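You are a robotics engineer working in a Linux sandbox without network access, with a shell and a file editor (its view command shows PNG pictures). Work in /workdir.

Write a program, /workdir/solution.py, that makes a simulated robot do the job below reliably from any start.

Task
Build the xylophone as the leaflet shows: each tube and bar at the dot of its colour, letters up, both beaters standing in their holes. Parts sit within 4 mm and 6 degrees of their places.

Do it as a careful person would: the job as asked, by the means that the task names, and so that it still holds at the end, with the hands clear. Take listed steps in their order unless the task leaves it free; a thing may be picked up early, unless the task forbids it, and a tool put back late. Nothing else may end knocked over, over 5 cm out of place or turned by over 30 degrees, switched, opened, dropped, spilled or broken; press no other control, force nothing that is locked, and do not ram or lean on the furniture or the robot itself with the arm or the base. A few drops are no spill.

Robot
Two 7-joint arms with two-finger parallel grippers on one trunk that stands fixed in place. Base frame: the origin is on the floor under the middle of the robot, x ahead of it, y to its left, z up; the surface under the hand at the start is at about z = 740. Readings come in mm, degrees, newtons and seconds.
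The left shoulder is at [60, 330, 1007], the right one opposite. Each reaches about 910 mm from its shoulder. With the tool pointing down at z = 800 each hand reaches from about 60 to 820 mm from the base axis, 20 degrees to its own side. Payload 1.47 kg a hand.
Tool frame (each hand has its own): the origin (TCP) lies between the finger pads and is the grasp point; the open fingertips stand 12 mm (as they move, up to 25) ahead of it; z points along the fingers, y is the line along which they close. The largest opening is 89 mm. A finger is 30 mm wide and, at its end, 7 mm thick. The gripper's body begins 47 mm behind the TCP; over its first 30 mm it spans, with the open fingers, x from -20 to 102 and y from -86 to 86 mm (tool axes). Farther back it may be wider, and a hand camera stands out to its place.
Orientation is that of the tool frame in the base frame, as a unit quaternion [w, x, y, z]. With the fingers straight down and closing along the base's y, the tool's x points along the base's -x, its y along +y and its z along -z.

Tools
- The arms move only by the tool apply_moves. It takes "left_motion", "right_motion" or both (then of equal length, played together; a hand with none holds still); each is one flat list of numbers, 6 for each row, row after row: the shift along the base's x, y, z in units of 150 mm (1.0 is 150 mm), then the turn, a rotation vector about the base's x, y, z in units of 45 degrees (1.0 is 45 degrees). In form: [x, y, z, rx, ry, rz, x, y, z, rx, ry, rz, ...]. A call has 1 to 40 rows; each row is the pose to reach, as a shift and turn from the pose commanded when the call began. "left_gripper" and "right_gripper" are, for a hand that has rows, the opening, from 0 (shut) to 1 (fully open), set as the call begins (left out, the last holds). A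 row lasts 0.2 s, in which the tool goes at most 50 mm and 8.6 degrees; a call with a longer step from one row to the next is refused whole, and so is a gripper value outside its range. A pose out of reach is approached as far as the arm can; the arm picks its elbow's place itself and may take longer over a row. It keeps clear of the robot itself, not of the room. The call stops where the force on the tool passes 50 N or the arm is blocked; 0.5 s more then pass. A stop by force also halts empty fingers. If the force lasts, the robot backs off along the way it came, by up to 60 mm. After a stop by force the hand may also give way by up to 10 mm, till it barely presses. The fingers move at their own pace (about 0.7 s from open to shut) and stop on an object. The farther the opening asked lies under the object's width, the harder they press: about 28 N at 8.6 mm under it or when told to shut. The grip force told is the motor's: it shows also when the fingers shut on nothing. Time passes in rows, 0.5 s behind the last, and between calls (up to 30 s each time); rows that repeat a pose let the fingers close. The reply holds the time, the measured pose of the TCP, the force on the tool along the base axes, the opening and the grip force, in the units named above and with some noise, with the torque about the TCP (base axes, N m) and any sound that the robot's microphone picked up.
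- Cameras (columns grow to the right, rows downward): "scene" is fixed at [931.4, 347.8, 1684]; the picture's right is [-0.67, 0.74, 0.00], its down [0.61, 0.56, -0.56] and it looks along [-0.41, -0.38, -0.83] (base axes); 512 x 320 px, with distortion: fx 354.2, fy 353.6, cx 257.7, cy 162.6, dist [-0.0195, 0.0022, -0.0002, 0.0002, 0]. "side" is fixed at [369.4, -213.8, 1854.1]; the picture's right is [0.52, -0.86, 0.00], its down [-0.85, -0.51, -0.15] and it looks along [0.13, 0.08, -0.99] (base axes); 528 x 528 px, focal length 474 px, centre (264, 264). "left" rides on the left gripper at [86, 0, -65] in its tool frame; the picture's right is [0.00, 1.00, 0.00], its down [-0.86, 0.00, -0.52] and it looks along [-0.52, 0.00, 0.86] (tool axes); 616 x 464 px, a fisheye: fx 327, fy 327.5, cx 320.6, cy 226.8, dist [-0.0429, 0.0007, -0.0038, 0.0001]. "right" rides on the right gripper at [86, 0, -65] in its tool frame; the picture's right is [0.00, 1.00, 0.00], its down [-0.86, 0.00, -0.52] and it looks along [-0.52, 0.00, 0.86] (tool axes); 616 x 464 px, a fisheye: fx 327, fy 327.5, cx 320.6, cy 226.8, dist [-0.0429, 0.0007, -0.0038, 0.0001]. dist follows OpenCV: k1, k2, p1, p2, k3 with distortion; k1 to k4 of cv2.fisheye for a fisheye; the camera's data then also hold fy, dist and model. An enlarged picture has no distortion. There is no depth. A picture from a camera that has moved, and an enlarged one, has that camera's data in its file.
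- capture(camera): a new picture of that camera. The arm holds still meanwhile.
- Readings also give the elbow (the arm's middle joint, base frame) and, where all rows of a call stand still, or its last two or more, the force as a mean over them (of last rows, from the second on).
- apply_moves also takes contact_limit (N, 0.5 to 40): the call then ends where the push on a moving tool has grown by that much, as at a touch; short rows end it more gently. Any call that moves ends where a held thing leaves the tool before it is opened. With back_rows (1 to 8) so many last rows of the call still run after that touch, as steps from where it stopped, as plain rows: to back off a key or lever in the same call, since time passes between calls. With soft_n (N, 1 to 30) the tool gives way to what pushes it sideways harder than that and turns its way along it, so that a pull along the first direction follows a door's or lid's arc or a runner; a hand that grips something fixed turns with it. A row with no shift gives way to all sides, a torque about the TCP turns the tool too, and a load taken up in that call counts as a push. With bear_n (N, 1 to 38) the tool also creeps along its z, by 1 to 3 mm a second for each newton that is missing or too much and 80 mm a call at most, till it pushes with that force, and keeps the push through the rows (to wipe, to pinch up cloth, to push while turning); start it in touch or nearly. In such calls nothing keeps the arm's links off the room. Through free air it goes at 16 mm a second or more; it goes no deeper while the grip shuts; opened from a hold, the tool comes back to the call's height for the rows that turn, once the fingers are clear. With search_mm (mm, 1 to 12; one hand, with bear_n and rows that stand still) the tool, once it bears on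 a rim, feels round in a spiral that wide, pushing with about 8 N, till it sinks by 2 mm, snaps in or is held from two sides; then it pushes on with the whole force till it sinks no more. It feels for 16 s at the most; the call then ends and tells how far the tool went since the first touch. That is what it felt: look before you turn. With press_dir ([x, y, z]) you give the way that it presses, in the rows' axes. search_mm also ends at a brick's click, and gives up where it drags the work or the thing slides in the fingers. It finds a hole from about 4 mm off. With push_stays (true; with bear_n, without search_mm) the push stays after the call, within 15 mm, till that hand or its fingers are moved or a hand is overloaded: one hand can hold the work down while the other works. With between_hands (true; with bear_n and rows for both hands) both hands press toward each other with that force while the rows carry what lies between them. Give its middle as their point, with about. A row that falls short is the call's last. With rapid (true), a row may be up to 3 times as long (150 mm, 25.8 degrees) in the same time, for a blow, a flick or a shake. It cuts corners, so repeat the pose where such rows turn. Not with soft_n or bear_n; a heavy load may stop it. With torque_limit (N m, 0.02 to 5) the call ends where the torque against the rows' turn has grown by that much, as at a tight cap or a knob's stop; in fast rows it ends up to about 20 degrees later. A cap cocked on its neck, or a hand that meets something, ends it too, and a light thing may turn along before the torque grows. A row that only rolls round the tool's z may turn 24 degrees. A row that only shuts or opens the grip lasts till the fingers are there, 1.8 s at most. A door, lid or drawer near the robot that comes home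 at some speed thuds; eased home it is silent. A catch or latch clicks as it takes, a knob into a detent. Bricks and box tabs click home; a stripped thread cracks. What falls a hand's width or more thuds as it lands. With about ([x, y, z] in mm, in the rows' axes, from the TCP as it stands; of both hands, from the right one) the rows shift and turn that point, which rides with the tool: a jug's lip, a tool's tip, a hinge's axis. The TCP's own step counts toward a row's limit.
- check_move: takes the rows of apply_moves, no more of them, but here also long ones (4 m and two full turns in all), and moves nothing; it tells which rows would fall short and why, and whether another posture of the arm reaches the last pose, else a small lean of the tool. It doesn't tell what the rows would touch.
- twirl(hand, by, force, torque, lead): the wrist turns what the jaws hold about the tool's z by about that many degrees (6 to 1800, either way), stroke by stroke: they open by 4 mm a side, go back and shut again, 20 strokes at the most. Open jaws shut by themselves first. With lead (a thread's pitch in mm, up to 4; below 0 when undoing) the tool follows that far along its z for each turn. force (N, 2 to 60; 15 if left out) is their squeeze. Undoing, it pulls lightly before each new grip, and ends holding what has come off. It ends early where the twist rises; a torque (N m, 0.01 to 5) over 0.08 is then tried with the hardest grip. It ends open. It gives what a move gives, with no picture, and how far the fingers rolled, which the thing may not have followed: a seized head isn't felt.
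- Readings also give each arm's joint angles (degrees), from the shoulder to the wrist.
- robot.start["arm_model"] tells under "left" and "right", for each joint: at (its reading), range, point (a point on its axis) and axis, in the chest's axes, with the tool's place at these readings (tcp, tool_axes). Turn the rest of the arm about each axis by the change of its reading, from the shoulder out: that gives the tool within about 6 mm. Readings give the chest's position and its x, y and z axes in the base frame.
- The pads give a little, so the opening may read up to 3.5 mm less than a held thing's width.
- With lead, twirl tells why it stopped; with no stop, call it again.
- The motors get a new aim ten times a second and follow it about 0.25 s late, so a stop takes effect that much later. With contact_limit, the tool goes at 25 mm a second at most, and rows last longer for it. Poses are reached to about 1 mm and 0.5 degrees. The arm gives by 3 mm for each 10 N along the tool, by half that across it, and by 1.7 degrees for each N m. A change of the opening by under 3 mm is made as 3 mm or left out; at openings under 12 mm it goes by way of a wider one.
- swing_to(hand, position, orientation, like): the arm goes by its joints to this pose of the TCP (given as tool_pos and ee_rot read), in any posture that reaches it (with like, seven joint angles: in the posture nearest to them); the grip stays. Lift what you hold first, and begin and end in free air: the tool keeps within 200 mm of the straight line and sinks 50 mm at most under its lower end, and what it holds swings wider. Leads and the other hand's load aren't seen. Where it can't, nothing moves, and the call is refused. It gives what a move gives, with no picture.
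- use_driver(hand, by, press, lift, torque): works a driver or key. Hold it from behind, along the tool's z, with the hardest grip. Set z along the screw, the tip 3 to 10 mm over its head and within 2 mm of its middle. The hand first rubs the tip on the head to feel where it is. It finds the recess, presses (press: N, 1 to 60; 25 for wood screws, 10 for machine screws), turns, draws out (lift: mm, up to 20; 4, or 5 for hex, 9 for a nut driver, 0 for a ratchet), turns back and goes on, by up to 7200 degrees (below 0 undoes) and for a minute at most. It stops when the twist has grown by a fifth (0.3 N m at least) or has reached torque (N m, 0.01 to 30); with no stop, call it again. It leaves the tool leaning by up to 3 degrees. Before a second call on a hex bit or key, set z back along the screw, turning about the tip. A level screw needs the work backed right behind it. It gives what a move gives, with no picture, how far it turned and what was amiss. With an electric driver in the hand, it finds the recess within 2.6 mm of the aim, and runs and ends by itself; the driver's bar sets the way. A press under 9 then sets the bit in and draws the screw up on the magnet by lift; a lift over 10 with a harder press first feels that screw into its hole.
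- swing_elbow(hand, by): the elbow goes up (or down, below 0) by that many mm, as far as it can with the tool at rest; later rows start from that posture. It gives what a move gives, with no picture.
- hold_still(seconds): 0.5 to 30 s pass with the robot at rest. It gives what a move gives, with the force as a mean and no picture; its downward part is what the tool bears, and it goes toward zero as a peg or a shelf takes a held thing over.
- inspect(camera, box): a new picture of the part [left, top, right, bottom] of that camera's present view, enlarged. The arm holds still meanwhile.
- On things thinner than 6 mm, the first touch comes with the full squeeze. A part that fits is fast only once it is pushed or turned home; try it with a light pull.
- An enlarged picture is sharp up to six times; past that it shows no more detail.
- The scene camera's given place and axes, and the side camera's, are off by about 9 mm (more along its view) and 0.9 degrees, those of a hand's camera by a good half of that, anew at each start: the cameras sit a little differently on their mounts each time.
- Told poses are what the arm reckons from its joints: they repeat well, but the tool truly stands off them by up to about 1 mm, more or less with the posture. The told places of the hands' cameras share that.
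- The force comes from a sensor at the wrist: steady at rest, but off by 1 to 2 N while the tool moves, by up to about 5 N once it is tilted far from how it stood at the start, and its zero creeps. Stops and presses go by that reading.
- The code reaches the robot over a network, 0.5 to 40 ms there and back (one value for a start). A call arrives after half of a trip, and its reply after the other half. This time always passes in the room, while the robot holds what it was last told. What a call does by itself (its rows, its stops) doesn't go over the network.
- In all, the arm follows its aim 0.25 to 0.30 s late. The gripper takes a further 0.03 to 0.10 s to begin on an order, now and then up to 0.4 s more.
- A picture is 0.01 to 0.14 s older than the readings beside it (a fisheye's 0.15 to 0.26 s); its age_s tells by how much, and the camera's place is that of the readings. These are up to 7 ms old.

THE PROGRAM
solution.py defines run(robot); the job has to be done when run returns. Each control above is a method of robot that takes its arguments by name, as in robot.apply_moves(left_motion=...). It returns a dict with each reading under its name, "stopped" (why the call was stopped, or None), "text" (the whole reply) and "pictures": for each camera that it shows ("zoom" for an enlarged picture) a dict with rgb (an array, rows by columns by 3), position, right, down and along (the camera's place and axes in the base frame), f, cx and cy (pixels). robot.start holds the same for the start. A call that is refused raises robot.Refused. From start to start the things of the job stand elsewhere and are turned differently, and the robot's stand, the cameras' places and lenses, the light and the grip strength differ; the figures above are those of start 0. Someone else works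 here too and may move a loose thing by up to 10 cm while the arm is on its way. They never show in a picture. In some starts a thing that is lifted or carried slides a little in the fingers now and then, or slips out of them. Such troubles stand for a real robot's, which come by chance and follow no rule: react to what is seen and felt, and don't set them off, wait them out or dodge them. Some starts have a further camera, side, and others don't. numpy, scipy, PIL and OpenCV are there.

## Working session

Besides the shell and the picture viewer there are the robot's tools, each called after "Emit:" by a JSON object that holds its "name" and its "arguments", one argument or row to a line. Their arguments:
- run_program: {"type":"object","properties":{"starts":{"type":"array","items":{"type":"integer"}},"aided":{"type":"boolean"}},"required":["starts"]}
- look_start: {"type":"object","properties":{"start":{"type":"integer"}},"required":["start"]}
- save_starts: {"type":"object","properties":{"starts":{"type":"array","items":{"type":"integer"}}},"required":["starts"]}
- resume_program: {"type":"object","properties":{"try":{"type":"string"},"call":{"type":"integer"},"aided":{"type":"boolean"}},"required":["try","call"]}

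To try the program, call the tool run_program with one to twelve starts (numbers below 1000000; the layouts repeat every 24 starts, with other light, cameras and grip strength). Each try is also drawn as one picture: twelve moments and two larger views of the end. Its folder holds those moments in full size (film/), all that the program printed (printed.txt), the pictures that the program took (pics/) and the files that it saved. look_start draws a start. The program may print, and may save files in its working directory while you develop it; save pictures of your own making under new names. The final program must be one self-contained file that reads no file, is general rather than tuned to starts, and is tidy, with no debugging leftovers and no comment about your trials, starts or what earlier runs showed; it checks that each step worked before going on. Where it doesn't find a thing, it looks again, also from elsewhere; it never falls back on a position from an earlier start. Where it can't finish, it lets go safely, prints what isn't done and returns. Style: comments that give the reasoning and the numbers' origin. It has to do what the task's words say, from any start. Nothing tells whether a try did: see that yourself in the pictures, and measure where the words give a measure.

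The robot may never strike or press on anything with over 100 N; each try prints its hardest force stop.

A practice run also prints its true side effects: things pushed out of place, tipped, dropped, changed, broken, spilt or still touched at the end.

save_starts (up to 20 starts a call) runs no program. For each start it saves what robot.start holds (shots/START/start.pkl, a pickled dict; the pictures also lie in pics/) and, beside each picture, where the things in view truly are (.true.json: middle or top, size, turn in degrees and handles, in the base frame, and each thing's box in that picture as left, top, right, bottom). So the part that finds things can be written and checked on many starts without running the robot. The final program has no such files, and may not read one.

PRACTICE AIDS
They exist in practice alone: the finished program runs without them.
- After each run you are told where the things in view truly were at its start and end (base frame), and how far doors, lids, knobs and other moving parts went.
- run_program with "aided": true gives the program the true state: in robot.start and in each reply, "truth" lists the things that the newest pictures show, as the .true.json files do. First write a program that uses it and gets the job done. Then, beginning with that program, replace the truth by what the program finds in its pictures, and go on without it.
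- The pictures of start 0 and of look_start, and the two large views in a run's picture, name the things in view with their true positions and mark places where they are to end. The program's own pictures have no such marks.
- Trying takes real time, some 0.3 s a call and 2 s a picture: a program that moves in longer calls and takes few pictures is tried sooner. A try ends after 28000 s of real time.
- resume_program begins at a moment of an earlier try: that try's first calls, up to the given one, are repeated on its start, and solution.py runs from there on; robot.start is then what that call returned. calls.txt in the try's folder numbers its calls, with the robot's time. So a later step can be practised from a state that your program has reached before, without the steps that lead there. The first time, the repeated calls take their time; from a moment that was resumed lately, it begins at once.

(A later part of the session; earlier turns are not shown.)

```bash
cd /workdir; cat src/a_head.py src/b_view.py src/c_frame.py
```

```text
"""Builds the xylophone in the leaflet's order: six tubes, six bars, two beaters.

Everything is found with the two hand cameras, by fitting the known shapes of the parts to
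the edges in a picture. Each camera's mount is first calibrated on the frame. For the tight
fits, the held part and the frame are measured in one and the same picture, so that errors of
the arm and of the camera's place cancel. Lengths are in mm, angles in degrees, and a pose is
a 4 x 4 matrix in the base frame unless said otherwise.
"""
import contextlib
import functools
import itertools
from collections import namedtuple

import cv2
import numpy as np
from scipy.ndimage import maximum_filter1d
from scipy.optimize import least_squares
from scipy.spatial.transform import Rotation

# ---------------------------------------------------------------- geometry

X, Y, Z = np.eye(3)
inv = np.linalg.inv
norm = np.linalg.norm


def pose(position=(0, 0, 0), axes=np.eye(3)):
    T = np.eye(4)
    T[:3, :3], T[:3, 3] = axes, position
    return T


def turn(axis, degrees):
    return pose(axes=Rotation.from_rotvec(np.multiply(axis, degrees), degrees=True).as_matrix())


def apply(T, points):
    return np.asarray(points, float) @ T[:3, :3].T + T[:3, 3]


def unit(v):
    return v / np.maximum(norm(v, axis=-1, keepdims=True), 1e-9)


def nudge(T, d):
    """T shifted by d[:3] and turned about its own origin by d[3:], both in base axes."""
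    return pose(T[:3, 3] + d[:3], turn(d[3:], 1)[:3, :3] @ T[:3, :3])


def gap(A, B):
    """The d for which nudge(A, d) is B."""
    rotation = Rotation.from_matrix(B[:3, :3] @ A[:3, :3].T)
    return np.r_[B[:3, 3] - A[:3, 3], rotation.as_rotvec(degrees=True)]


def raised(T, height):
    return pose(Z * height) @ T


def heading(v):
    return np.degrees(np.arctan2(v[1], v[0]))


def angle(a, b):
    return np.degrees(np.arccos(np.clip(unit(a) @ unit(b), -1, 1)))


def wrap(degrees):
    return (degrees + 180) % 360 - 180


def ramp(x, low, high):
    """0 at low, 1 at high, straight between."""
    return np.clip((x - low) / (high - low), 0, 1)


def grid(*axes):
    return np.stack(np.meshgrid(*axes, indexing="ij"), -1).reshape(-1, len(axes)).astype(float)


class Solid:
    """A box, or a cylinder along its z, that can be hit or can hide what lies behind it."""

    def __init__(self, T, low, high, round_=False):
        self.T = T @ pose(np.add(low, high) / 2)
        self.half = np.abs(np.subtract(high, low)) / 2
        self.round = round_
        extent = np.abs(self.T[:3, :3]) @ self.half
        self.low, self.high = self.T[:3, 3] - extent, self.T[:3, 3] + extent

    def local(self, points):
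        return (points - self.T[:3, 3]) @ self.T[:3, :3]

    def distance(self, points):
        """Below 0 for points inside."""
        x, y, z = np.tensordot(self.T[:3, :3].T, points - self.T[:3, 3], (1, -1))
        a = (np.sqrt(x * x + y * y) if self.round else np.abs(x)) - self.half[0]
        b = np.minimum(a, 0) if self.round else np.abs(y) - self.half[1]
        c = np.abs(z) - self.half[2]
        outside = np.sqrt(np.maximum(a, 0) ** 2 + np.maximum(b, 0) ** 2 + np.maximum(c, 0) ** 2)
        return outside + np.minimum(np.maximum(np.maximum(a, b), c), 0)

    def hides(self, eye, points, grow):
        """Whether the lines of sight pass through the solid, grown by so many mm."""
        start = self.local(eye)
        way = self.local(points) - start + 1e-9
        half = self.half + grow
        a, b = (-half - start) / way, (half - start) / way
        enter, leave = np.minimum(a, b), np.maximum(a, b)
        if self.round:
            square = (way[:, :2] ** 2).sum(1)
            middle = -way[:, :2] @ start[:2] / square
            spread = middle ** 2 - (start[:2] @ start[:2] - half[0] ** 2) / square
            spread = np.sign(spread) * np.sqrt(np.abs(spread))
            enter[:, :2], leave[:, :2] = (middle - spread)[:, None], (middle + spread)[:, None]
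        return np.maximum(enter.max(1), 0) < np.minimum(leave.min(1), 1)

    def surface(self, step):
        counts = np.ceil(2 * self.half / step).astype(int) + 1
        p = grid(*(np.linspace(-1, 1, n) for n in counts))
        p = p[np.abs(p).max(1) > 0.999]
        if self.round:
            flat = p[:, :2]
            p[:, :2] = unit(flat) * np.abs(flat).max(1, keepdims=True)
        return apply(self.T, p * self.half)


def cylinder(T, radius, z0, z1):
    return Solid(T, (-radius, -radius, z0), (radius, radius, z1), True)


def hidden(eye, points, solids, grow):
    out = np.zeros(len(points), bool)
    for solid in solids:
        out |= solid.hides(eye, points, grow)
    return out


def clearance(points, solids, enough=100.0):
    """The least distance from the points (last two axes) to any of the solids, up to enough."""
    least = np.full(points.shape[:-2], float(enough))
    flat = points.reshape(-1, 3).T.copy()
    low, high = flat.min(1) - enough, flat.max(1) + enough
    for solid in solids:
        if (solid.low < high).all() and (solid.high > low).all():
            least = np.minimum(least, solid.distance(points).min(-1))
    return least

# ---------------------------------------------------------------- pictures

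COLOURS = ("red", "orange", "yellow", "green", "blue", "purple")
# Middle and half-width of each paint's hue, and the saturation from which it begins to count
# and counts fully. Orange and yellow lie next to the wood, so they must be more saturated.
PAINT = {"red": (3, 15, 0.15, 0.35), "orange": (26, 13, 0.45, 0.62), "yellow": (51, 14, 0.22, 0.48),
         "green": (130, 40, 0.10, 0.25), "blue": (215, 20, 0.16, 0.32),
         "purple": (275, 28, 0.12, 0.28)}
# What an edge looks like on the way out: any change, brighter, darker, or the paint ends.
ANY, BRIGHTER, DARKER, PAINT_ENDS = range(4)


class View:
    """One picture of a hand camera, with the camera's corrected place."""

    def __init__(self, picture, mount, white, screens=()):
        axes = np.stack([picture["right"], picture["down"], picture["along"]], 1)
        self.told = pose(picture["position"], Rotation.from_matrix(axes).as_matrix())
        self.T = self.told @ nudge(np.eye(4), mount)
        self.eye = self.T[:3, 3]
        self.focal = np.array([picture["f"], picture.get("fy", picture["f"])])
        self.centre = np.array([picture["cx"], picture["cy"]])
        self.fisheye = picture["dist"] if picture.get("model") == "fisheye" else None
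        self.rgb = picture["rgb"].astype(np.float32) / 255 / np.float32(white)
        self.screens = list(screens)        # the own fingers, which hide a part of the picture
        self.maps = {"rgb": self.rgb,
                     "hsv": cv2.cvtColor(cv2.GaussianBlur(self.rgb, (0, 0), 0.8), cv2.COLOR_RGB2HSV)}

    def project(self, points):
        c = (points - self.eye) @ self.T[:3, :3]
        side = np.hypot(c[..., 0], c[..., 1]) + 1e-9
        theta = np.arctan2(side, c[..., 2])
        if self.fisheye is None:
            radius = np.tan(np.minimum(theta, 1.4))
        else:
            radius = theta * np.polyval([*self.fisheye[::-1], 1], np.minimum(theta, 1.3) ** 2)
        return c[..., :2] * (radius / side)[..., None] * self.focal + self.centre

    def inside(self, uv, border=3):
        """In the picture, and in the circle that the fisheye lights (about 57 degrees)."""
        size = np.array(self.rgb.shape[1::-1])
        ok = ((uv > border) & (uv < size - 1 - border)).all(-1)
        if self.fisheye is not None:
            ok &= norm((uv - self.centre) / self.focal, axis=-1) < 0.96
        return ok

    def sees(self, points, screens=()):
        return (self.inside(self.project(points))
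                & ~hidden(self.eye, points, [*self.screens, *screens], 2.0))

    def map(self, name):
        """A picture that tells, from 0 to 1, how much each pixel looks like the named stuff."""
        if name not in self.maps:
            hue, saturation, value = cv2.split(self.map("hsv"))
            bright = value / np.percentile(value, 80)
            if name == "dark":      # grey or black, and darker than what lies round it
                against = value / (cv2.dilate(value, np.ones((61, 61))) + 0.02)
                result = ramp(against, 0.68, 0.45) * ramp(saturation * against, 0.20, 0.10)
            elif name == "uneven":  # near an edge; grain and noise stay below 0.05
                soft = np.sqrt(cv2.GaussianBlur(self.rgb, (0, 0), 1.5))
                result = ramp(cv2.morphologyEx(soft, cv2.MORPH_GRADIENT, np.ones((5, 5))).max(2), 0, 0.1)
            elif name == "wood":    # pale where the light is strong, unlike the dark floor
                result = (ramp(np.abs(hue - 38), 26, 16) * ramp(saturation, 0.06, 0.16)
                          * ramp(bright, 0.4, 0.65))
                result = np.maximum(result, 0.7 * ramp(value, 0.90, 0.97))
            else:
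                middle, width, low, high = PAINT[name]
                result = (ramp(np.abs(wrap(hue - middle)), width, width / 2)
                          * ramp(saturation, low, high) * ramp(bright, 0.08, 0.2))
                if name == "yellow":    # glare turns this paint, and no other, quite white
                    result = np.maximum(result, 0.4 * ramp(value, 0.85, 0.95) * ramp(saturation, 0.3, 0.2))
            self.maps[name] = result.astype(np.float32)
        return self.maps[name]

    def sample(self, name, uv):
        """The named map at pixels given as rows by columns by 2."""
        return cv2.remap(self.map(name), uv.astype(np.float32), None, cv2.INTER_LINEAR)

    def share(self, name, points, screens=()):
        """The mean of a map over those of the points that are in sight (0 if none is)."""
        points = points[self.sees(points, screens)]
        return float(self.sample(name, self.project(points)[None]).mean()) if len(points) else 0.0


def white_of(rgb):
    """The camera's colour cast, taken from the grey table and the white leaflet."""
    pixels = rgb.reshape(-1, 3)[::7].astype(float)
    white = np.ones(3)
    for tolerance in (0.3, 0.15, 0.1):
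        high, low = (pixels / white).max(1), (pixels / white).min(1)
        grey = pixels[(high > 60) & (high < 235) & (high - low < tolerance * high)]
        if len(grey) > 100:
            white = np.median(grey / grey.mean(1, keepdims=True), 0)
    return white


# A shape has edges, as seen from a given eye, and may have a paint. The edges are rows of:
# point, direction along the edge, direction outward, look.
Shape = namedtuple("Shape", "edges paint")


def line(a, b, outward, look, step=5.0):
    a, b = np.asarray(a, float), np.asarray(b, float)
    n = max(2, int(norm(b - a) / step))
    points = a + (b - a) * ((np.arange(n) + 0.5) / n)[:, None]
    return np.hstack([points, np.tile([*unit(b - a), *outward, look], (n, 1))])


def arc(centre, radius, look, n, middle=0.0, span=360.0):
    a = np.radians(middle + span * ((np.arange(n) + 0.5) / n - 0.5))
    outward = np.stack([np.cos(a), np.sin(a), np.zeros(n)], 1)
    return np.hstack([centre + radius * outward, np.cross(Z, outward), outward,
                      np.full((n, 1), look)])


def flanks(eye, radius, z0, z1, look, step=3.0):
    """The two lines along which the eye sees a cylinder about the z axis end."""
    spread = np.degrees(np.arccos(radius / max(radius, norm(eye[:2]))))
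    sides = [turn(Z, heading(eye) + s * spread)[:3, 0] for s in (1, -1)]
    return np.vstack([line(radius * n + Z * z0, radius * n + Z * z1, n, look, step) for n in sides])


def placed_edges(T, edges):
    turned = edges[:, 3:9].reshape(-1, 3) @ T[:3, :3].T
    return np.hstack([apply(T, edges[:, :3]), turned.reshape(-1, 6), edges[:, 9:]])


def match_edges(view, edges, paint, reach):
    """Looks across each model edge, reach pixels each way, for the step that suits it best.

    Returns the pixels found, the directions looked in, and how clear each step is (0 to 1).
    """
    points, look = edges[:, :3], edges[:, 9:]
    uv = view.project(points)
    along = unit(view.project(points + 0.2 * edges[:, 3:6]) - uv)
    across = along[:, ::-1] * [1, -1]
    across *= np.where(((view.project(points + 0.2 * edges[:, 6:9]) - uv) * across).sum(1) < 0,
                       -1, 1)[:, None]
    steps = np.arange(-reach - 1, reach + 1.01, 0.5)
    ray = uv[:, None] + steps[None, :, None] * across[:, None]
    rgb = sum(view.sample("rgb", ray + k * along[:, None]) for k in (-1, 0, 1)) / 3
    change = np.sqrt(rgb[:, 4:]) - np.sqrt(rgb[:, :-4])     # the root lifts edges in the shade
    ray, steps = ray[:, 2:-2], steps[2:-2]
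    strength = norm(change, axis=2)
    rises = change.sum(2) > 0
    suits = np.where(look == BRIGHTER, rises, np.where(look == DARKER, ~rises, 1.0))
    if paint:
        # Glare can bleach the paint, so a step without it still counts for a little.
        drop = (view.sample(paint, ray - 2.5 * across[:, None])
                - view.sample(paint, ray + 2.5 * across[:, None]))
        suits = np.where(look == PAINT_ENDS, np.clip(0.3 + drop, 0.05, 1), suits)
    peak = np.zeros(strength.shape, bool)
    peak[:, 1:-1] = (strength[:, 1:-1] >= strength[:, :-2]) & (strength[:, 1:-1] > strength[:, 2:])
    worth = peak * suits * strength / (strength + 0.12)
    best = (worth * np.exp(-(steps / reach) ** 2)).argmax(1)
    # The root also shifts an edge toward its dark side, so its place comes from the plain values.
    rows = np.arange(len(best))
    plain = norm(rgb[:, 4:] - rgb[:, :-4], axis=2)
    near = np.clip(best[:, None] + np.arange(-2, 3), 1, len(steps) - 2)
    top = near[rows, plain[rows[:, None], near].argmax(1)]
    a, b, c = (plain[rows, top + k] for k in (-1, 0, 1))
    offset = steps[top] + np.clip(0.25 * (a - c) / np.minimum(a - 2 * b + c, -1e-6), -0.25, 0.25)
    return uv + offset[:, None] * across, across, ramp(worth[rows, best], 0.04, 0.25)


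class Fit:
    """A shape's pose, refined on the edges of one picture.

    slack holds how far the guess may be off (three shifts and three turns, along the given
    axes); reach is how far, in mm, the edges are looked for at first. support is the share of
    the visible edges that were found where the fitted shape puts them.
    """

    def __init__(self, view, shape, guess, slack, reach=4.0, screens=(), axes=np.eye(3)):
        self.view, self.T, self.support, self.count = view, guess, 0.0, 0
        prior = np.kron(np.eye(2), axes.T) / np.asarray(slack, float)[:, None]
        scale = view.focal[0] / norm(guess[:3, 3] - view.eye)
        for width in np.geomspace(max(3.0, reach * scale), 2.5, 5).round()[[0, 0, 1, 2, 2, 3, 4, 4]]:
            local = shape.edges(apply(inv(self.T), view.eye))
            local = local[view.sees(apply(self.T, local[:, :3]), screens)]
            if len(local) < 12:
                return
            self.points = local[:, :3]
            self.found, self.across, self.clear = match_edges(
                view, placed_edges(self.T, local), shape.paint, width)
            for _ in range(3):
                self.improve(guess, prior, width / 4)
        self.count = len(local)
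        self.support = float((self.clear * (np.abs(self.misfit(self.T)) < 1.2)).mean())

    def misfit(self, T):
        return ((self.view.project(apply(T, self.points)) - self.found) * self.across).sum(1)

    def improve(self, guess, prior, outlier):
        """One Gauss-Newton step. Neighbouring samples err alike, hence a whole pixel as error."""
        error = self.misfit(self.T)
        slope = np.stack([self.misfit(nudge(self.T, d)) - error for d in np.eye(6) * 0.01], 1) * 100
        weight = np.sqrt(self.clear) / (1 + (error / outlier) ** 2)
        A = np.vstack([slope * weight[:, None], prior])
        b = np.r_[error * weight, prior @ gap(guess, self.T)]
        self.T = nudge(self.T, -np.linalg.lstsq(A, b, rcond=None)[0])


def scan(view, layers, centre, radius, yaws, cell, count, screens=()):
    """Slides and turns a template over the picture, as seen from above.

    A layer is (map's name, points, weight); the points' x and y count from the thing's origin
    and their z is the height in the room. Points out of sight score a fixed 0.3, so a thing
    that is partly hidden can still win. Returns the best places as (score, x, y, yaw).
    """
    n = int(radius / cell)
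    pad = int(max(norm(points[:, :2], axis=1).max() for _, points, _ in layers) / cell) + 2
    ticks = np.arange(-n - pad, n + pad + 1) * cell
    plans, taps = {}, []
    for name, points, weight in layers:
        for point in points:
            key = (name, 3 * round(point[2] / 3))
            if key not in plans:
                plane = grid(ticks + centre[0], ticks + centre[1], [key[1]])
                uv = view.project(plane).reshape(len(ticks), -1, 2)
                seen = view.sees(plane, screens).reshape(len(ticks), -1)
                plan = np.where(seen, view.sample(name, uv), 0.3).astype(np.float32)
                plans[key] = cv2.GaussianBlur(plan, (0, 0), 0.6)
            taps.append((plans[key], point, np.float32(weight / len(points))))
    spots = np.array([point for _, point, _ in taps])
    size = 2 * n + 1
    scores = np.zeros((len(yaws), size, size), np.float32)
    for score, yaw in zip(scores, yaws):
        cells = (apply(turn(Z, yaw), spots)[:, :2] / cell).round().astype(int) + pad
        for (plan, _, weight), (i, j) in zip(taps, cells):
            score += weight * plan[i:i + size, j:j + size]
    best = []
    for _ in range(count):
        k, i, j = np.unravel_index(scores.argmax(), scores.shape)
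        best.append((float(scores[k, i, j]), centre[0] + (i - n) * cell, centre[1] + (j - n) * cell,
                     float(yaws[k])))
        near = int(15 / cell)
        alike = np.abs(wrap(np.asarray(yaws) - yaws[k])) < 25
        scores[alike, max(0, i - near):i + near + 1, max(0, j - near):j + near + 1] = -9
    return best


# ---------------------------------------------------------------- the frame

# The sizes of the frame and the parts were measured in calibrated pictures of the hand cameras.
TABLE = 740.0
DECK = TABLE + 98.0


class Frame:
    """Origin: the middle of the deck's top; x runs from the red end to the beaters' block."""

    paint = None
    HALF_LENGTH, HALF_WIDTH = 170.0, 70.0
    SLOT_X = -138.0 + 46.0 * np.arange(6)
    PIN_Y = 53.0 - 2.8 * np.arange(6)           # the rails run through the pins
    RAIL_TOP, FELT, PIN_TOP = 20.0, 2.0, 42.0
    HOLE_RADIUS, DOT_Y = 14.0, -64.5
    SOCKETS = np.array([[147.0, 35.0, 0.0], [147.0, -35.0, 0.0]])
    SOCKET_RADIUS, SOCKET_DEPTH = 4.2, 47.5

    def __init__(self):
        self.T = None
        slope = heading([self.SLOT_X[5] - self.SLOT_X[0], self.PIN_Y[5] - self.PIN_Y[0]])
        self.rails = [pose((-24, s * 46.06, 0)) @ turn(Z, s * slope) for s in (1, -1)]
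        self.socket = Shape(lambda eye: arc(0 * Z, self.SOCKET_RADIUS, BRIGHTER, 60), None)

    def rail_solids(self, T):
        return [Solid(T @ rail, (-138, -5, 0), (138, 5, self.RAIL_TOP)) for rail in self.rails]

    def pin_solids(self, T, slots=range(6)):
        return [cylinder(T @ pose((self.SLOT_X[i], s * self.PIN_Y[i], 0)), 2, self.RAIL_TOP,
                         self.PIN_TOP) for i in slots for s in (1, -1)]

    def solids(self, T):
        body = Solid(T, (-self.HALF_LENGTH, -self.HALF_WIDTH, TABLE - DECK),
                     (self.HALF_LENGTH, self.HALF_WIDTH, 0))
        return [body, *self.rail_solids(T), *self.pin_solids(T)]

    def edges(self, eye):
        a, b = self.HALF_LENGTH, self.HALF_WIDTH
        flat = [line((-a, s * b, 0), (a, s * b, 0), s * Y, ANY) for s in (1, -1)]
        flat += [line((s * a, -b, 0), (s * a, b, 0), s * X, ANY) for s in (1, -1)]
        flat += [arc(X * x, self.HOLE_RADIUS, BRIGHTER, 20) for x in self.SLOT_X]
        flat += [arc((x, self.DOT_Y, 0), 5, ANY, 8) for x in self.SLOT_X]
        flat += [arc(socket, self.SOCKET_RADIUS, BRIGHTER, 16) for socket in self.SOCKETS]
        flat += [line((-155, -58.8, 0), (114, -58.8, 0), Y, BRIGHTER),
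                 line((115, -69, 0), (115, -60, 0), X, BRIGHTER, 2)]
        flat = np.vstack(flat)
        edges = [flat[~hidden(eye, flat[:, :3], self.rail_solids(np.eye(4)), 1.2)]]
        for rail in self.rails:
            seen_from = apply(inv(rail), eye)
            for out, a, b, step in ((Y, (-135, 5), (135, 5), 6), (-Y, (-135, -5), (135, -5), 6),
                                    (X, (138, -4), (138, 4), 2), (-X, (-138, -4), (-138, 4), 2)):
                # On the side that faces the eye, the dark felt ends at its lower edge.
                z = self.RAIL_TOP - self.FELT * ((seen_from - (*a, 0)) @ out > 0)
                edges.append(placed_edges(rail, line((*a, z), (*b, z), out, BRIGHTER, step)))
        return np.vstack(edges)

    def template(self, bars):
        """Wood with dark rails and a dark strip; bars are the slots whose bars lie on it."""
        def bare(points):
            covered = (np.abs(points[:, :1] - self.SLOT_X[list(bars)]) < 20).any(1)
            return points[~covered] + Z * DECK

        wood = bare(np.vstack([grid(np.arange(-160, 115, 23), [-22, 22, 64], [0]),
                               grid([128, 145, 162], [-60, -15, 15, 60], [0])]))
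        dark = bare(np.vstack([*(apply(rail, grid(np.arange(-135, 136, 11.5), [0], [self.RAIL_TOP]))
                                 for rail in self.rails),
                               grid(self.SLOT_X[:5] + 23, [self.DOT_Y], [0])]))
        around = bare(np.vstack([grid([-180, 180], [-50, 0, 50], [0]),
                                 grid(np.arange(-150, 160, 50), [-80, 80], [0])]))
        layers = [("wood", wood, 1.0), ("dark", dark, 1.0), ("wood", dark, -0.5),
                  ("wood", around, -0.3)]
        return layers + [(COLOURS[i], grid([self.SLOT_X[i] - 9, self.SLOT_X[i] + 9], [-60, -25, 25, 60],
                                           [DECK + 34]), 0.2) for i in bars]


def calibrate(fits):
    """The camera's mount error and the frame's pose, from fits of the frame seen from all round.

    Returns both, and how far the worst fit is then off, in units of the expected error.
    """
    def frame_pose(x):
        return pose((x[6], x[7], DECK)) @ turn(Z, x[8])

    def misfits(x):
        mount = nudge(np.eye(4), x[:6])
        gaps = [gap(frame_pose(x), fit.view.told @ mount @ inv(fit.view.T) @ fit.T) for fit in fits]
        return np.ravel(np.divide(gaps, [1, 1, 1.5, 0.3, 0.3, 0.15]))       # mostly the arm's errors

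    start = np.r_[np.zeros(6), fits[0].T[:2, 3], heading(fits[0].T[:3, 0])]
    # The mount itself is told to about 5 mm and 0.4 degrees along each axis.
    x = least_squares(lambda x: np.r_[misfits(x), x[:3] / 5, x[3:6] / 0.4], start).x
    return x[:6], frame_pose(x), np.abs(misfits(x)).max()
```

```bash
cd /workdir; cat src/d_parts.py
```

```text
# ---------------------------------------------------------------- the parts

def ring(radius, z, n=12):
    return arc(Z * z, radius, ANY, n)[:, :3]


def rim(eye, radius, z, face, n):
    """The edge where a cylinder about z meets its end face, which looks up (1) or down (-1)."""
    edges = arc(Z * z, radius, PAINT_ENDS, n)
    to_eye = eye - edges[:, :3]
    wall_seen, face_seen = (to_eye * edges[:, 6:9]).sum(1) > 0, to_eye[:, 2] * face > 0
    edges[wall_seen & face_seen, 9] = ANY
    edges[wall_seen != face_seen, 8] = face
    return edges[wall_seen | face_seen]


# A way to hold a part: its pose in the tool's frame, the distance of the pads, and a cost.
Grip = namedtuple("Grip", "T span cost")


def pinch(point, attitude, bearing, tilt, depth, span, cost):
    """A grip on that point of a part that lies turned by attitude.

    The pads' lowest corner goes so deep below the point, which stays 8 mm from their side.
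    """
    x, a = -np.clip(tilt / 4, -7, 7), np.radians(abs(tilt))
    z = fingertip(span) - (depth - (15 - abs(x)) * np.sin(a)) / np.cos(a)
    return Grip(pose((x, 0, z)) @ inv(tool_axes(bearing, tilt)) @ attitude @ pose(-point), span, cost)


class Part:
    """What tubes, bars and beaters have in common.

    T is the pose last seen, None if unknown; the part's z points up when it is built in. Its
    leads are the points that enter first, and travel is the way from there to its place.
    """

    spins = range(0, 360, 15)       # turns about its z that change nothing
    leanings = [turn(Y, a) for a in (68, 110, 45, 135, 14)]     # how it may lie against things
    floor = TABLE + 3               # between the table and the boards on it
    lift = 30.0                     # takes it clear of what it stands in
    leeway = [(0, np.eye(4))]       # the leans with which it may go in, and their costs
    play = [3, 1, 3, 0.7, 3, 0.7]   # how it may sit off in the fingers, in the tool's axes
    clearance = 0.75                # to each side, between its leads and the frame
    # From where it enters to where it is first measured, clear of the pins if the frame has moved.
    lookout = Z * 50

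    def __init__(self, slot, name, last_seen):
        self.slot, self.name, self.last_seen = slot, name, np.array(last_seen, float)
        self.T, self.seated = None, False
        self.missed = []            # the tool's poses from which it couldn't be taken
        self.stood = []             # where it has been and couldn't be taken to its place from

    def lose(self, where):
        self.T, self.last_seen = None, where[:2]

    def points(self, T):
        return np.vstack([solid.surface(8) for solid in self.solids(T)])

    def resting(self, attitude, level):
        """Its pose, turned so, with its middle over x = y = 0 and its lowest point on the level."""
        T = attitude @ pose(-self.middle)
        return raised(T, level - self.points(T)[:, 2].min())

    def rests(self):
        """How it can rest on the table, the way in which it comes first."""
        return [self.resting(attitude, self.floor) for attitude in self.attitudes]

    def odd_rests(self):
        """Where else a fall can leave it: in a hole, on the frame or on other parts, leaning."""
        levels = (DECK, DECK + Frame.RAIL_TOP, DECK + Frame.PIN_TOP, TABLE + 35)
        return [raised(np.eye(4), DECK + self.place[2, 3]),
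                *(self.resting(A, level) for level in levels for A in self.attitudes),
                *(self.resting(A, level) for level in (self.floor, DECK) for A in self.leanings)]

    def yaws(self, rest, step):
        return np.arange(0, self.spins[1] if abs(rest[2, 2]) > 0.999 else 360, step)

    def template(self, rest):
        """Its stuff where it shows from above, and none of it round about."""
        on, off = self.outline(rest)
        return [(self.stuff, apply(rest, on), 1.0), (self.stuff, apply(rest, off), -0.7)]

    def in_sight(self, view, T, screens):
        """The share of its edges that the picture can show."""
        return view.sees(apply(T, self.edges(apply(inv(T), view.eye))[:, :3]), screens).mean()

    def likeness(self, view, T, screens):
        """How much its upper side looks like its stuff. Its walls reflect what lies round it."""
        upper = apply(T, self.outline(T)[0])
        shares = {c: view.share(c, upper, screens) for c in {*COLOURS, self.stuff}}
        return shares.pop(self.stuff) - max(shares.values()) / 2        # in the shade, yellow is half orange

    def right_way(self, view, T, screens):
        """The pose, put right where the shape alone leaves it open."""
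        return T

    def judge(self, view, guess, screens):
        """Fits it near the guess. Returns a mark from 0 to 1 and the pose."""
        # A round part that stands is known to be plumb.
        plumb = len(self.spins) > 2 and abs(guess[2, 2]) > 0.997
        slack = [10, 10, 3, 0.6, 0.6, 1] if plumb else [8] * 6
        fit = Fit(view, self, guess, slack, 5, screens)
        if 0.3 < fit.support < 0.9 and not plumb:
            fit = max(fit, Fit(view, self, fit.T, slack, 5, screens), key=lambda f: f.support)
        mark = (fit.support * ramp(self.likeness(view, fit.T, screens), 0, 0.25)
                * ramp(self.in_sight(view, fit.T, screens), 0.2, 0.6))
        # The distance is what a picture tells worst, and nothing lies below the table's top.
        sight = view.eye - apply(fit.T, self.middle)
        sunk = max(0, TABLE - self.points(fit.T)[:, 2].min())
        return (mark * ramp(sunk, 30, 12),
                self.right_way(view, pose(sight * sunk / sight[2]) @ fit.T, screens))

    def shake(self, view, mark, T, screens):
        """A fit may settle in a wrong attitude; so it is begun anew from all round, while that helps."""
        while 0.2 < mark < 0.88:
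            away = unit(apply(T, self.middle) - view.eye)
            turns = [np.eye(4), *(turn(axis, a) for axis in (X, Y) for a in (13, -13, 27, -27))]
            guesses = [pose(away * d) @ T @ pose(self.middle) @ A @ pose(-self.middle)
                       for A in turns for d in (8, -6)]
            best = max((self.judge(view, guess, screens) for guess in guesses), key=lambda s: s[0])
            if best[0] < mark + 0.05:
                break
            mark, T = best
        return mark, T

    def sightings(self, view, rest, centre, radius, screens):
        """Marks and poses of what looks most like it, resting that way near the centre."""
        yaws = self.yaws(rest, 15 if rest[2, 2] > 0.9 and len(self.spins) > 2 else 6)
        spots = scan(view, self.template(rest), centre, radius, yaws, 2.5, 5, screens[:1])
        return [self.judge(view, pose((x, y, 0)) @ turn(Z, yaw) @ rest, screens)
                for score, x, y, yaw in spots if score > 0.2]

    def sits(self, view, place, screens):
        """Whether it is seen in its place, and its pose.

        Level and so low, it can only be in its hole or on its pins, whose play is under 2 mm.
        """
        fit = Fit(view, self, place, [4, 4, 4, 3, 3, 3], 6, screens)
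        T = self.right_way(view, fit.T, screens)
        off = gap(place, T)
        return fit.support > 0.65 and norm(off[:2]) < 8 and abs(off[2]) < 4.5 and norm(off[3:]) < 4.5, T


class Tube(Part):
    """Origin: the middle of its open top. It hangs in its hole by the collar."""

    LENGTHS = (86.0, 77.0, 68.0, 57.0, 51.0, 43.0)
    COLLAR, COLLAR_HEIGHT, BODY, BORE = 16.5, 13.5, 13.25, 11.4     # radii, but for the height
    BOTTOM = 2.0

    def __init__(self, slot):
        super().__init__(slot, f"{COLOURS[slot]} tube", (560, 250))
        self.length = self.LENGTHS[slot]
        self.paint = self.stuff = COLOURS[slot]
        self.middle = -Z * self.length / 2
        self.place = pose((Frame.SLOT_X[slot], 0, self.COLLAR_HEIGHT))
        self.travel = self.length - self.COLLAR_HEIGHT
        self.leads = np.array([[0, 0, -self.length]])
        lying = turn(Y, 90 + np.degrees((self.BODY - self.COLLAR) / self.travel))
        self.attitudes = [np.eye(4), lying, turn(X, 180)]
        # Costs and attitudes in which it may be set down for a new grip, which comes from +x.
        self.stands = [(0, np.eye(4)), (10, lying)]

    def solids(self, T):
        return [cylinder(T, self.COLLAR, -self.COLLAR_HEIGHT, 0),
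                cylinder(T, self.BODY, -self.length, -self.COLLAR_HEIGHT)]

    def edges(self, eye):
        floor = arc(Z * (self.BOTTOM - self.length), self.BORE, DARKER, 36)
        mouth = eye + (floor[:, :3] - eye) * eye[2] / (eye[2] - floor[:, 2:3])
        floor = floor[(norm(mouth, axis=1) < self.BORE - 1.2) & (eye[2] > 0)]
        edges = [rim(eye, self.COLLAR, 0, 1, 48), flanks(eye, self.COLLAR, -self.COLLAR_HEIGHT, 0, PAINT_ENDS)]
        if eye[2] > 0.15 * norm(eye):
            edges.append(arc(0 * Z, self.BORE, BRIGHTER, 36))
        # Where the floor shows through the mouth, it tells best how the tube leans: the outer
        # wall is then seen at a graze, and mirrors what lies behind it.
        if len(floor) < 8:
            edges += [rim(eye, self.BODY, -self.length, -1, 48),
                      flanks(eye, self.BODY, -self.length, -self.COLLAR_HEIGHT, PAINT_ENDS, 2.5)]
        edges = np.vstack(edges)
        behind = hidden(eye, edges[:, :3] + edges[:, 6:9] * 0.5, self.solids(np.eye(4)), -0.1)
        return np.vstack([edges[~behind], floor])

    def outline(self, rest):
        if rest[2, 2] > 0.85:
            return ring(14, 0), np.vstack([ring(21, 0), ring(5, 0, 4)])
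        if rest[2, 2] < -0.85:
            return np.vstack([ring(9, -self.length), ring(14, -7)]), ring(22, -self.length)
        z, up = np.linspace(-self.length + 4, -4, 6), turn(Z, heading(rest[2]))
        return (apply(up, np.vstack([grid([10], [-8, 0, 8], z), grid([8], [-13, 13], [-4, -9])])),
                apply(up, np.vstack([grid([0], [-21, 21], z), grid([0], [-17, 17], z[:2]),
                                     grid([0], [-8, 0, 8], [7, -self.length - 7])])))

    def grips(self):
        collar, span = -Z * self.COLLAR_HEIGHT / 2, 2 * self.COLLAR
        # Standing, by the collar at the pads' ends, so that the fingers clear the rails.
        # Next to a wall it goes off the pads' middle, so that they don't stand out beyond it.
        grips = [Grip(pose((x, 0, z + x * np.tan(np.radians(tilt)))) @ inv(tool_axes(0, tilt)), span,
                      cost + abs(x) / 2) for x in (0, 5, -5) for tilt, z, cost in
                 ((33, 14, 0), (41, 14, 0.3), (24, 13, 0.6), (48, 15, 1), (10, 12, 1.5), (31, 20, 3),
                  (0, 14, 3), (-7, 14, 3.5), (-15, 14, 4))]
        grips += [pinch(collar, turn(Y, 90), bearing, tilt, depth, span, cost + (11 - depth) / 2)
                  for bearing, tilt, cost in LYING for depth in (11, 7)]
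        # Upended, by its foot; or end to end, where it lies along a wall.
        grips += [pinch(Z * (6 - self.length), turn(X, 180), 0, tilt, 11, 2 * self.BODY, 5)
                  for tilt in (55, 65, -33)]
        return grips + [pinch(self.middle, turn(Y, 90), bearing, 15, 9, self.length, 7)
                        for bearing in (90, -90) if self.length < OPEN - 8]


# Bearings, tilts and costs of grips on a round part that lies with its top toward +x. Standing
# it up is a quarter turn: the hand leans to one side first, as far as the camera's bracket lets
# it, and ends leaning to the other. The last four only serve to turn it round on the table.
LYING = ((0, -35, 2), (0, -29, 2.3), (0, -20, 3.5), (180, 55, 3), (180, 63, 3.3),
         (0, 31, 4), (180, 31, 4), (0, 5, 4.5), (180, 5, 4.5))


class Bar(Part):
    """Origin: the middle of the face with the letter; y runs along the bar."""

    LENGTHS = (190.0, 179.0, 169.0, 155.0, 147.0, 134.0)
    WIDTH, THICK, HOLE = 32.0, 14.0, 3.6
    spins = (0, 180)
    attitudes = [np.eye(4), turn(Y, 24), turn(Y, 90)]
    leanings = [turn(X, pitch) @ turn(Y, roll) for pitch, roll in
                ((18, 0), (0, 55), (38, 0), (15, 30), (15, -30), (60, 0), (25, 90))]
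    # Flat; rolled or steep, to topple on its back when let go; or letter down, to be turned round.
    stands = [(0, np.eye(4)), (8, turn(Y, 45)), (8, turn(Y, -45)),
              *((pitch / 4, turn(X, pitch)) for pitch in (52, 62, 72)), (25, turn(Z, 90) @ turn(Y, 180))]
    floor = TABLE + 8               # the rack's rails are 13 mm high
    travel = Frame.PIN_TOP - Frame.RAIL_TOP
    leeway = [(0, np.eye(4)), (3, turn(Y, 7)), (3, turn(Y, -7))]
    play = [3, 1.5, 3, 4, 4, 4]
    clearance = 1.6

    def __init__(self, slot):
        super().__init__(slot, f"{COLOURS[slot]} bar", (620, -300))
        self.length = self.LENGTHS[slot]
        self.paint = self.stuff = COLOURS[slot]
        self.place = pose((Frame.SLOT_X[slot], 0, Frame.RAIL_TOP + self.THICK))
        self.leads = grid([0], Frame.PIN_Y[slot] * np.array([1, -1]), [-self.THICK])
        self.middle = -Z * self.THICK / 2
        self.half = np.array([self.WIDTH, self.length, self.THICK]) / 2

    def solids(self, T):
        return [Solid(T, self.middle - self.half, self.middle + self.half)]

    def edges(self, eye):
        faces = [s * axis for axis in (X, Y, Z) for s in (1, -1)]
        # How wide each face looks, in mm. The far edge of a mere sliver can't be told apart.
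        shown = [(unit(eye - self.middle - n * self.half) @ n) * (self.WIDTH if n[2] else self.THICK)
                 for n in faces]
        edges = []
        for (a, wide_a), (b, wide_b) in itertools.combinations(zip(faces, shown), 2):
            if a @ b == 0 and max(wide_a, wide_b) > 4:
                corner, along = self.middle + (a + b) * self.half, np.cross(a, b) * self.half
                if min(wide_a, wide_b) > 0:
                    outward, look = (b if wide_a > wide_b else a), ANY
                else:
                    outward, look = a + b, PAINT_ENDS
                edges.append(line(corner - along * 0.95, corner + along * 0.95, outward, look,
                                  4 if along[1] else 2.5))
        for z, wide in ((0, shown[4]), (-self.THICK, shown[5])):
            if wide > 8:
                edges += [arc((0, y, z), self.HOLE, BRIGHTER, 14) for y in self.leads[:, 1]]
        return np.vstack(edges)

    def outline(self, rest):
        y = np.array([-0.46, -0.36, -0.17, 0.17, 0.36, 0.46]) * self.length
        ends = np.array([-1, 1]) * (self.length / 2 + 8)
        if abs(rest[2, 2]) > 0.5 * abs(rest[2, 0]):
            z = [0 if rest[2, 2] > 0 else -self.THICK]
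            return grid([-11, 11], y, z), np.vstack([grid([-24, 24], y, z), grid([-10, 0, 10], ends, z)])
        x = [np.sign(rest[2, 0]) * self.WIDTH / 2]
        return grid(x, y, [-4, -10]), np.vstack([grid(x, y, [8, -22]), grid(x, ends, [-4, -7, -10])])

    def right_way(self, view, T, screens):
        """Its shape is the same either way up; only the white letter tells."""
        over = T @ pose(2 * self.middle) @ turn(Y, 180)
        facing, other = (T, over) if apply(inv(T), view.eye)[2] > self.middle[2] else (over, T)
        patch = apply(facing, grid(np.arange(-8, 9), np.arange(-7, 8), [0]))
        if angle(view.eye - facing[:3, 3], facing[:3, 2]) > 62 or not view.sees(patch, screens).all():
            return T
        pale = np.sqrt(view.sample("rgb", view.project(patch).reshape(17, 15, 2))).min(2)
        # Thin pale strokes: a letter gives 0.11 and more, plain paint 0.06 at most.
        strokes = np.percentile(cv2.morphologyEx(pale, cv2.MORPH_TOPHAT, np.ones((7, 7))), 90)
        if strokes > 0.08:
            return facing
        return other if strokes < 0.05 and np.median(pale) < 0.85 else T     # unless glare hides it

    def grip(self, side, along, tilt, lean, depth, cost):
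        """Across the bar, from the side that a turn about its length brings up, and tilted along
        it. At no lean the fingers' lowest corner goes so deep below that side."""
        top = turn(Y, side)
        height, width = np.abs(top[:3, 2]) @ self.half, 2 * np.abs(top[:3, 0]) @ self.half
        sine, cosine = np.sin(np.radians(tilt)), np.cos(np.radians(tilt))
        hand = (pose(self.middle + Y * along) @ top @ turn(Z, 90) @ turn(X, lean)
                @ pose((-14 * sine, 0, height - depth + 15 * sine + fingertip(width) * cosine))
                @ tool_axes(0, tilt))
        cost += abs(tilt - 31) / 30 + abs(lean) / 5 + (14 - depth) / 4 + abs(along) / 40
        return Grip(inv(hand), 2 * np.abs(hand[:3, 1]) @ self.half, cost)

    def grips(self):
        # A lean gains reach; the pads then pinch two opposite edges, and friction keeps the bar
        # from rolling. A bar that lies letter down is taken steeply by an end and swung over.
        end, product = self.length / 2 - 20, itertools.product
        ways = [*product([0], (0, -22, 22), (31, 44, 16, 0), (0, 6, -6, 11, -11, 16, -16, 20, -20),
                         (14, 11, 8), [0]),
                *product([0], (end, -end), (31, 50, 5), (0, 14, -14), (11, 8), [1]),
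                *product([90, -90], (0, end, -end), (31, 5), (0, 20, -20), [13], [3]),
                *product([180], [-end], (64, 56, 48), [0], [11], [1]),
                *product([180], (0, end, -end), (31, 5), (0, 14, -14), [11], [3])]
        return [self.grip(*way) for way in ways]


class Beater(Part):
    """Origin: the middle of its ball."""

    BALL, SHAFT, length = 11.8, 3.5, 173.0          # two radii, and from the origin to the tip
    attitudes = [np.eye(4), turn(Y, 87.2)]
    stands = [((87 - lean) / 2, turn(Y, lean)) for lean in (87.2, 72, 57)]
    travel = Frame.SOCKET_DEPTH
    lift = 50.0
    middle = 0 * Z
    paint, stuff = "wood", "dark"

    def __init__(self, slot):
        super().__init__(slot, f"beater {slot + 1}", (690, 280))
        socket = Frame.SOCKETS[slot]
        self.place = pose(socket + Z * (self.length - self.travel))
        self.leads = np.array([[0, 0, -self.length]])
        # Its tip hardly shows against the deck, but well against the purple bar, beside the letter.
        self.lookout = np.array([Frame.SLOT_X[5], socket[1] * 0.6, 54]) - socket
        self.ball, self.tip = Shape(self.ball_edges, None), Shape(self.tip_edges, self.paint)

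    def solids(self, T):
        return [cylinder(T, self.BALL, -8, 8), cylinder(T, 9, -self.BALL, self.BALL),
                cylinder(T, self.SHAFT, -self.length, -self.BALL)]

    def ball_edges(self, eye):
        seen = self.BALL / norm(eye)
        circle = arc(Z * self.BALL * seen, self.BALL * np.sqrt(1 - seen ** 2), BRIGHTER, 40)
        return placed_edges(turn(Z, heading(eye)) @ turn(Y, angle(Z, eye)), circle)

    def past_ball(self, eye, edges):
        return edges[unit(edges[:, :3] - eye) @ unit(-eye) < np.cos(np.arcsin(1.1 * self.BALL / norm(eye)))]

    def tip_edges(self, eye):
        end = arc(-Z * self.length, self.SHAFT, PAINT_ENDS, 30, heading(eye), 150)
        end[:, 8] = -1
        return self.past_ball(eye, np.vstack([end, flanks(eye, self.SHAFT, -self.length, -130, ANY, 6)]))

    def edges(self, eye):
        shaft = flanks(eye, self.SHAFT, -self.length, -self.BALL, ANY, 7)
        return np.vstack([self.ball_edges(eye), self.past_ball(eye, shaft)])

    def outline(self, rest):
        level = pose(axes=rest[:3, :3].T)
        return apply(level, np.vstack([ring(9, 0), ring(4, 0, 4)])), apply(level, ring(17, 0))

    def judge(self, view, guess, screens):
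        # It can only stand in a hole, which hides its end. Any two lines could pass for the shaft.
        hole = [cylinder(guess, 20, -self.length - 10, self.travel - self.length)]
        mark, T = super().judge(view, guess, screens + hole * bool(guess[2, 2] > 0.99))
        ball = Fit(view, self.ball, T, [1] * 6, 1, screens)
        return mark * ramp(ball.support * ball.count, 8, 20), T

    def sightings(self, view, rest, centre, radius, screens):
        """First the ball, then the direction in which a strip of wood leads away from it."""
        sightings = []
        for score, x, y, _ in scan(view, self.template(rest), centre, radius, [0], 2.5, 5, screens[:1]):
            ball = Fit(view, self.ball, pose((x, y, 0)) @ rest, [10] * 6, 5, screens)
            if score < 0.2 or ball.support < 0.6:
                continue
            start = raised(rest, ball.T[2, 3] - rest[2, 3])
            shaft, beside = (apply(start, grid([0], y, np.arange(-20, -self.length, -12)))
                             for y in ([0], [-10, 10]))
            layers = [("wood", shaft, 1), ("wood", beside, -0.5), ("uneven", shaft, 0.5),
                      ("uneven", beside, -0.5)]
            x, y = ball.T[:2, 3]
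            ways = scan(view, layers, (x, y), 0, np.arange(0, 360, 1.5), 2, 3) if rest[2, 2] < 0.99 else [[0]]
            sightings += [self.judge(view, pose((x, y, 0)) @ turn(Z, way[-1]) @ start, screens) for way in ways]
        return sightings

    def sits(self, view, place, screens):
        """It can't stand there but in its hole, whose play lets the ball stray by 5 mm."""
        ball = Fit(view, self.ball, place, [6, 6, 3, 1, 1, 1], 7, screens)
        off = gap(place, ball.T)
        return ball.support > 0.6 and norm(off[:2]) < 9 and abs(off[2]) < 5, ball.T

    def grips(self):
        # By the ball. Held upright at tilts of 36 to 58 degrees, it would hide its tip.
        span = 2 * self.BALL
        grips = [Grip(pose(Z * 12) @ inv(tool_axes(0, tilt)), span, cost)
                 for tilt, cost in ((15, 0), (24, 0.3), (31, 1.5))]
        # Lying, also by the shaft; far down it only to turn it round, as the ball blocks the view.
        for down, depth, width, extra, ways in (
                (0, 9, span, 0, LYING[1:]), (0, 6, span, 1.5, LYING[1:]), (45, 7, 7, 2, LYING[1:]),
                (90, 5, 7, 4, LYING[5:]), (125, 3.5, 7, 7, LYING[5:])):
            grips += [pinch(-Z * down, turn(Y, 90), bearing, tilt, depth, width, cost + extra)
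                      for bearing, tilt, cost in ways]
        return grips
```

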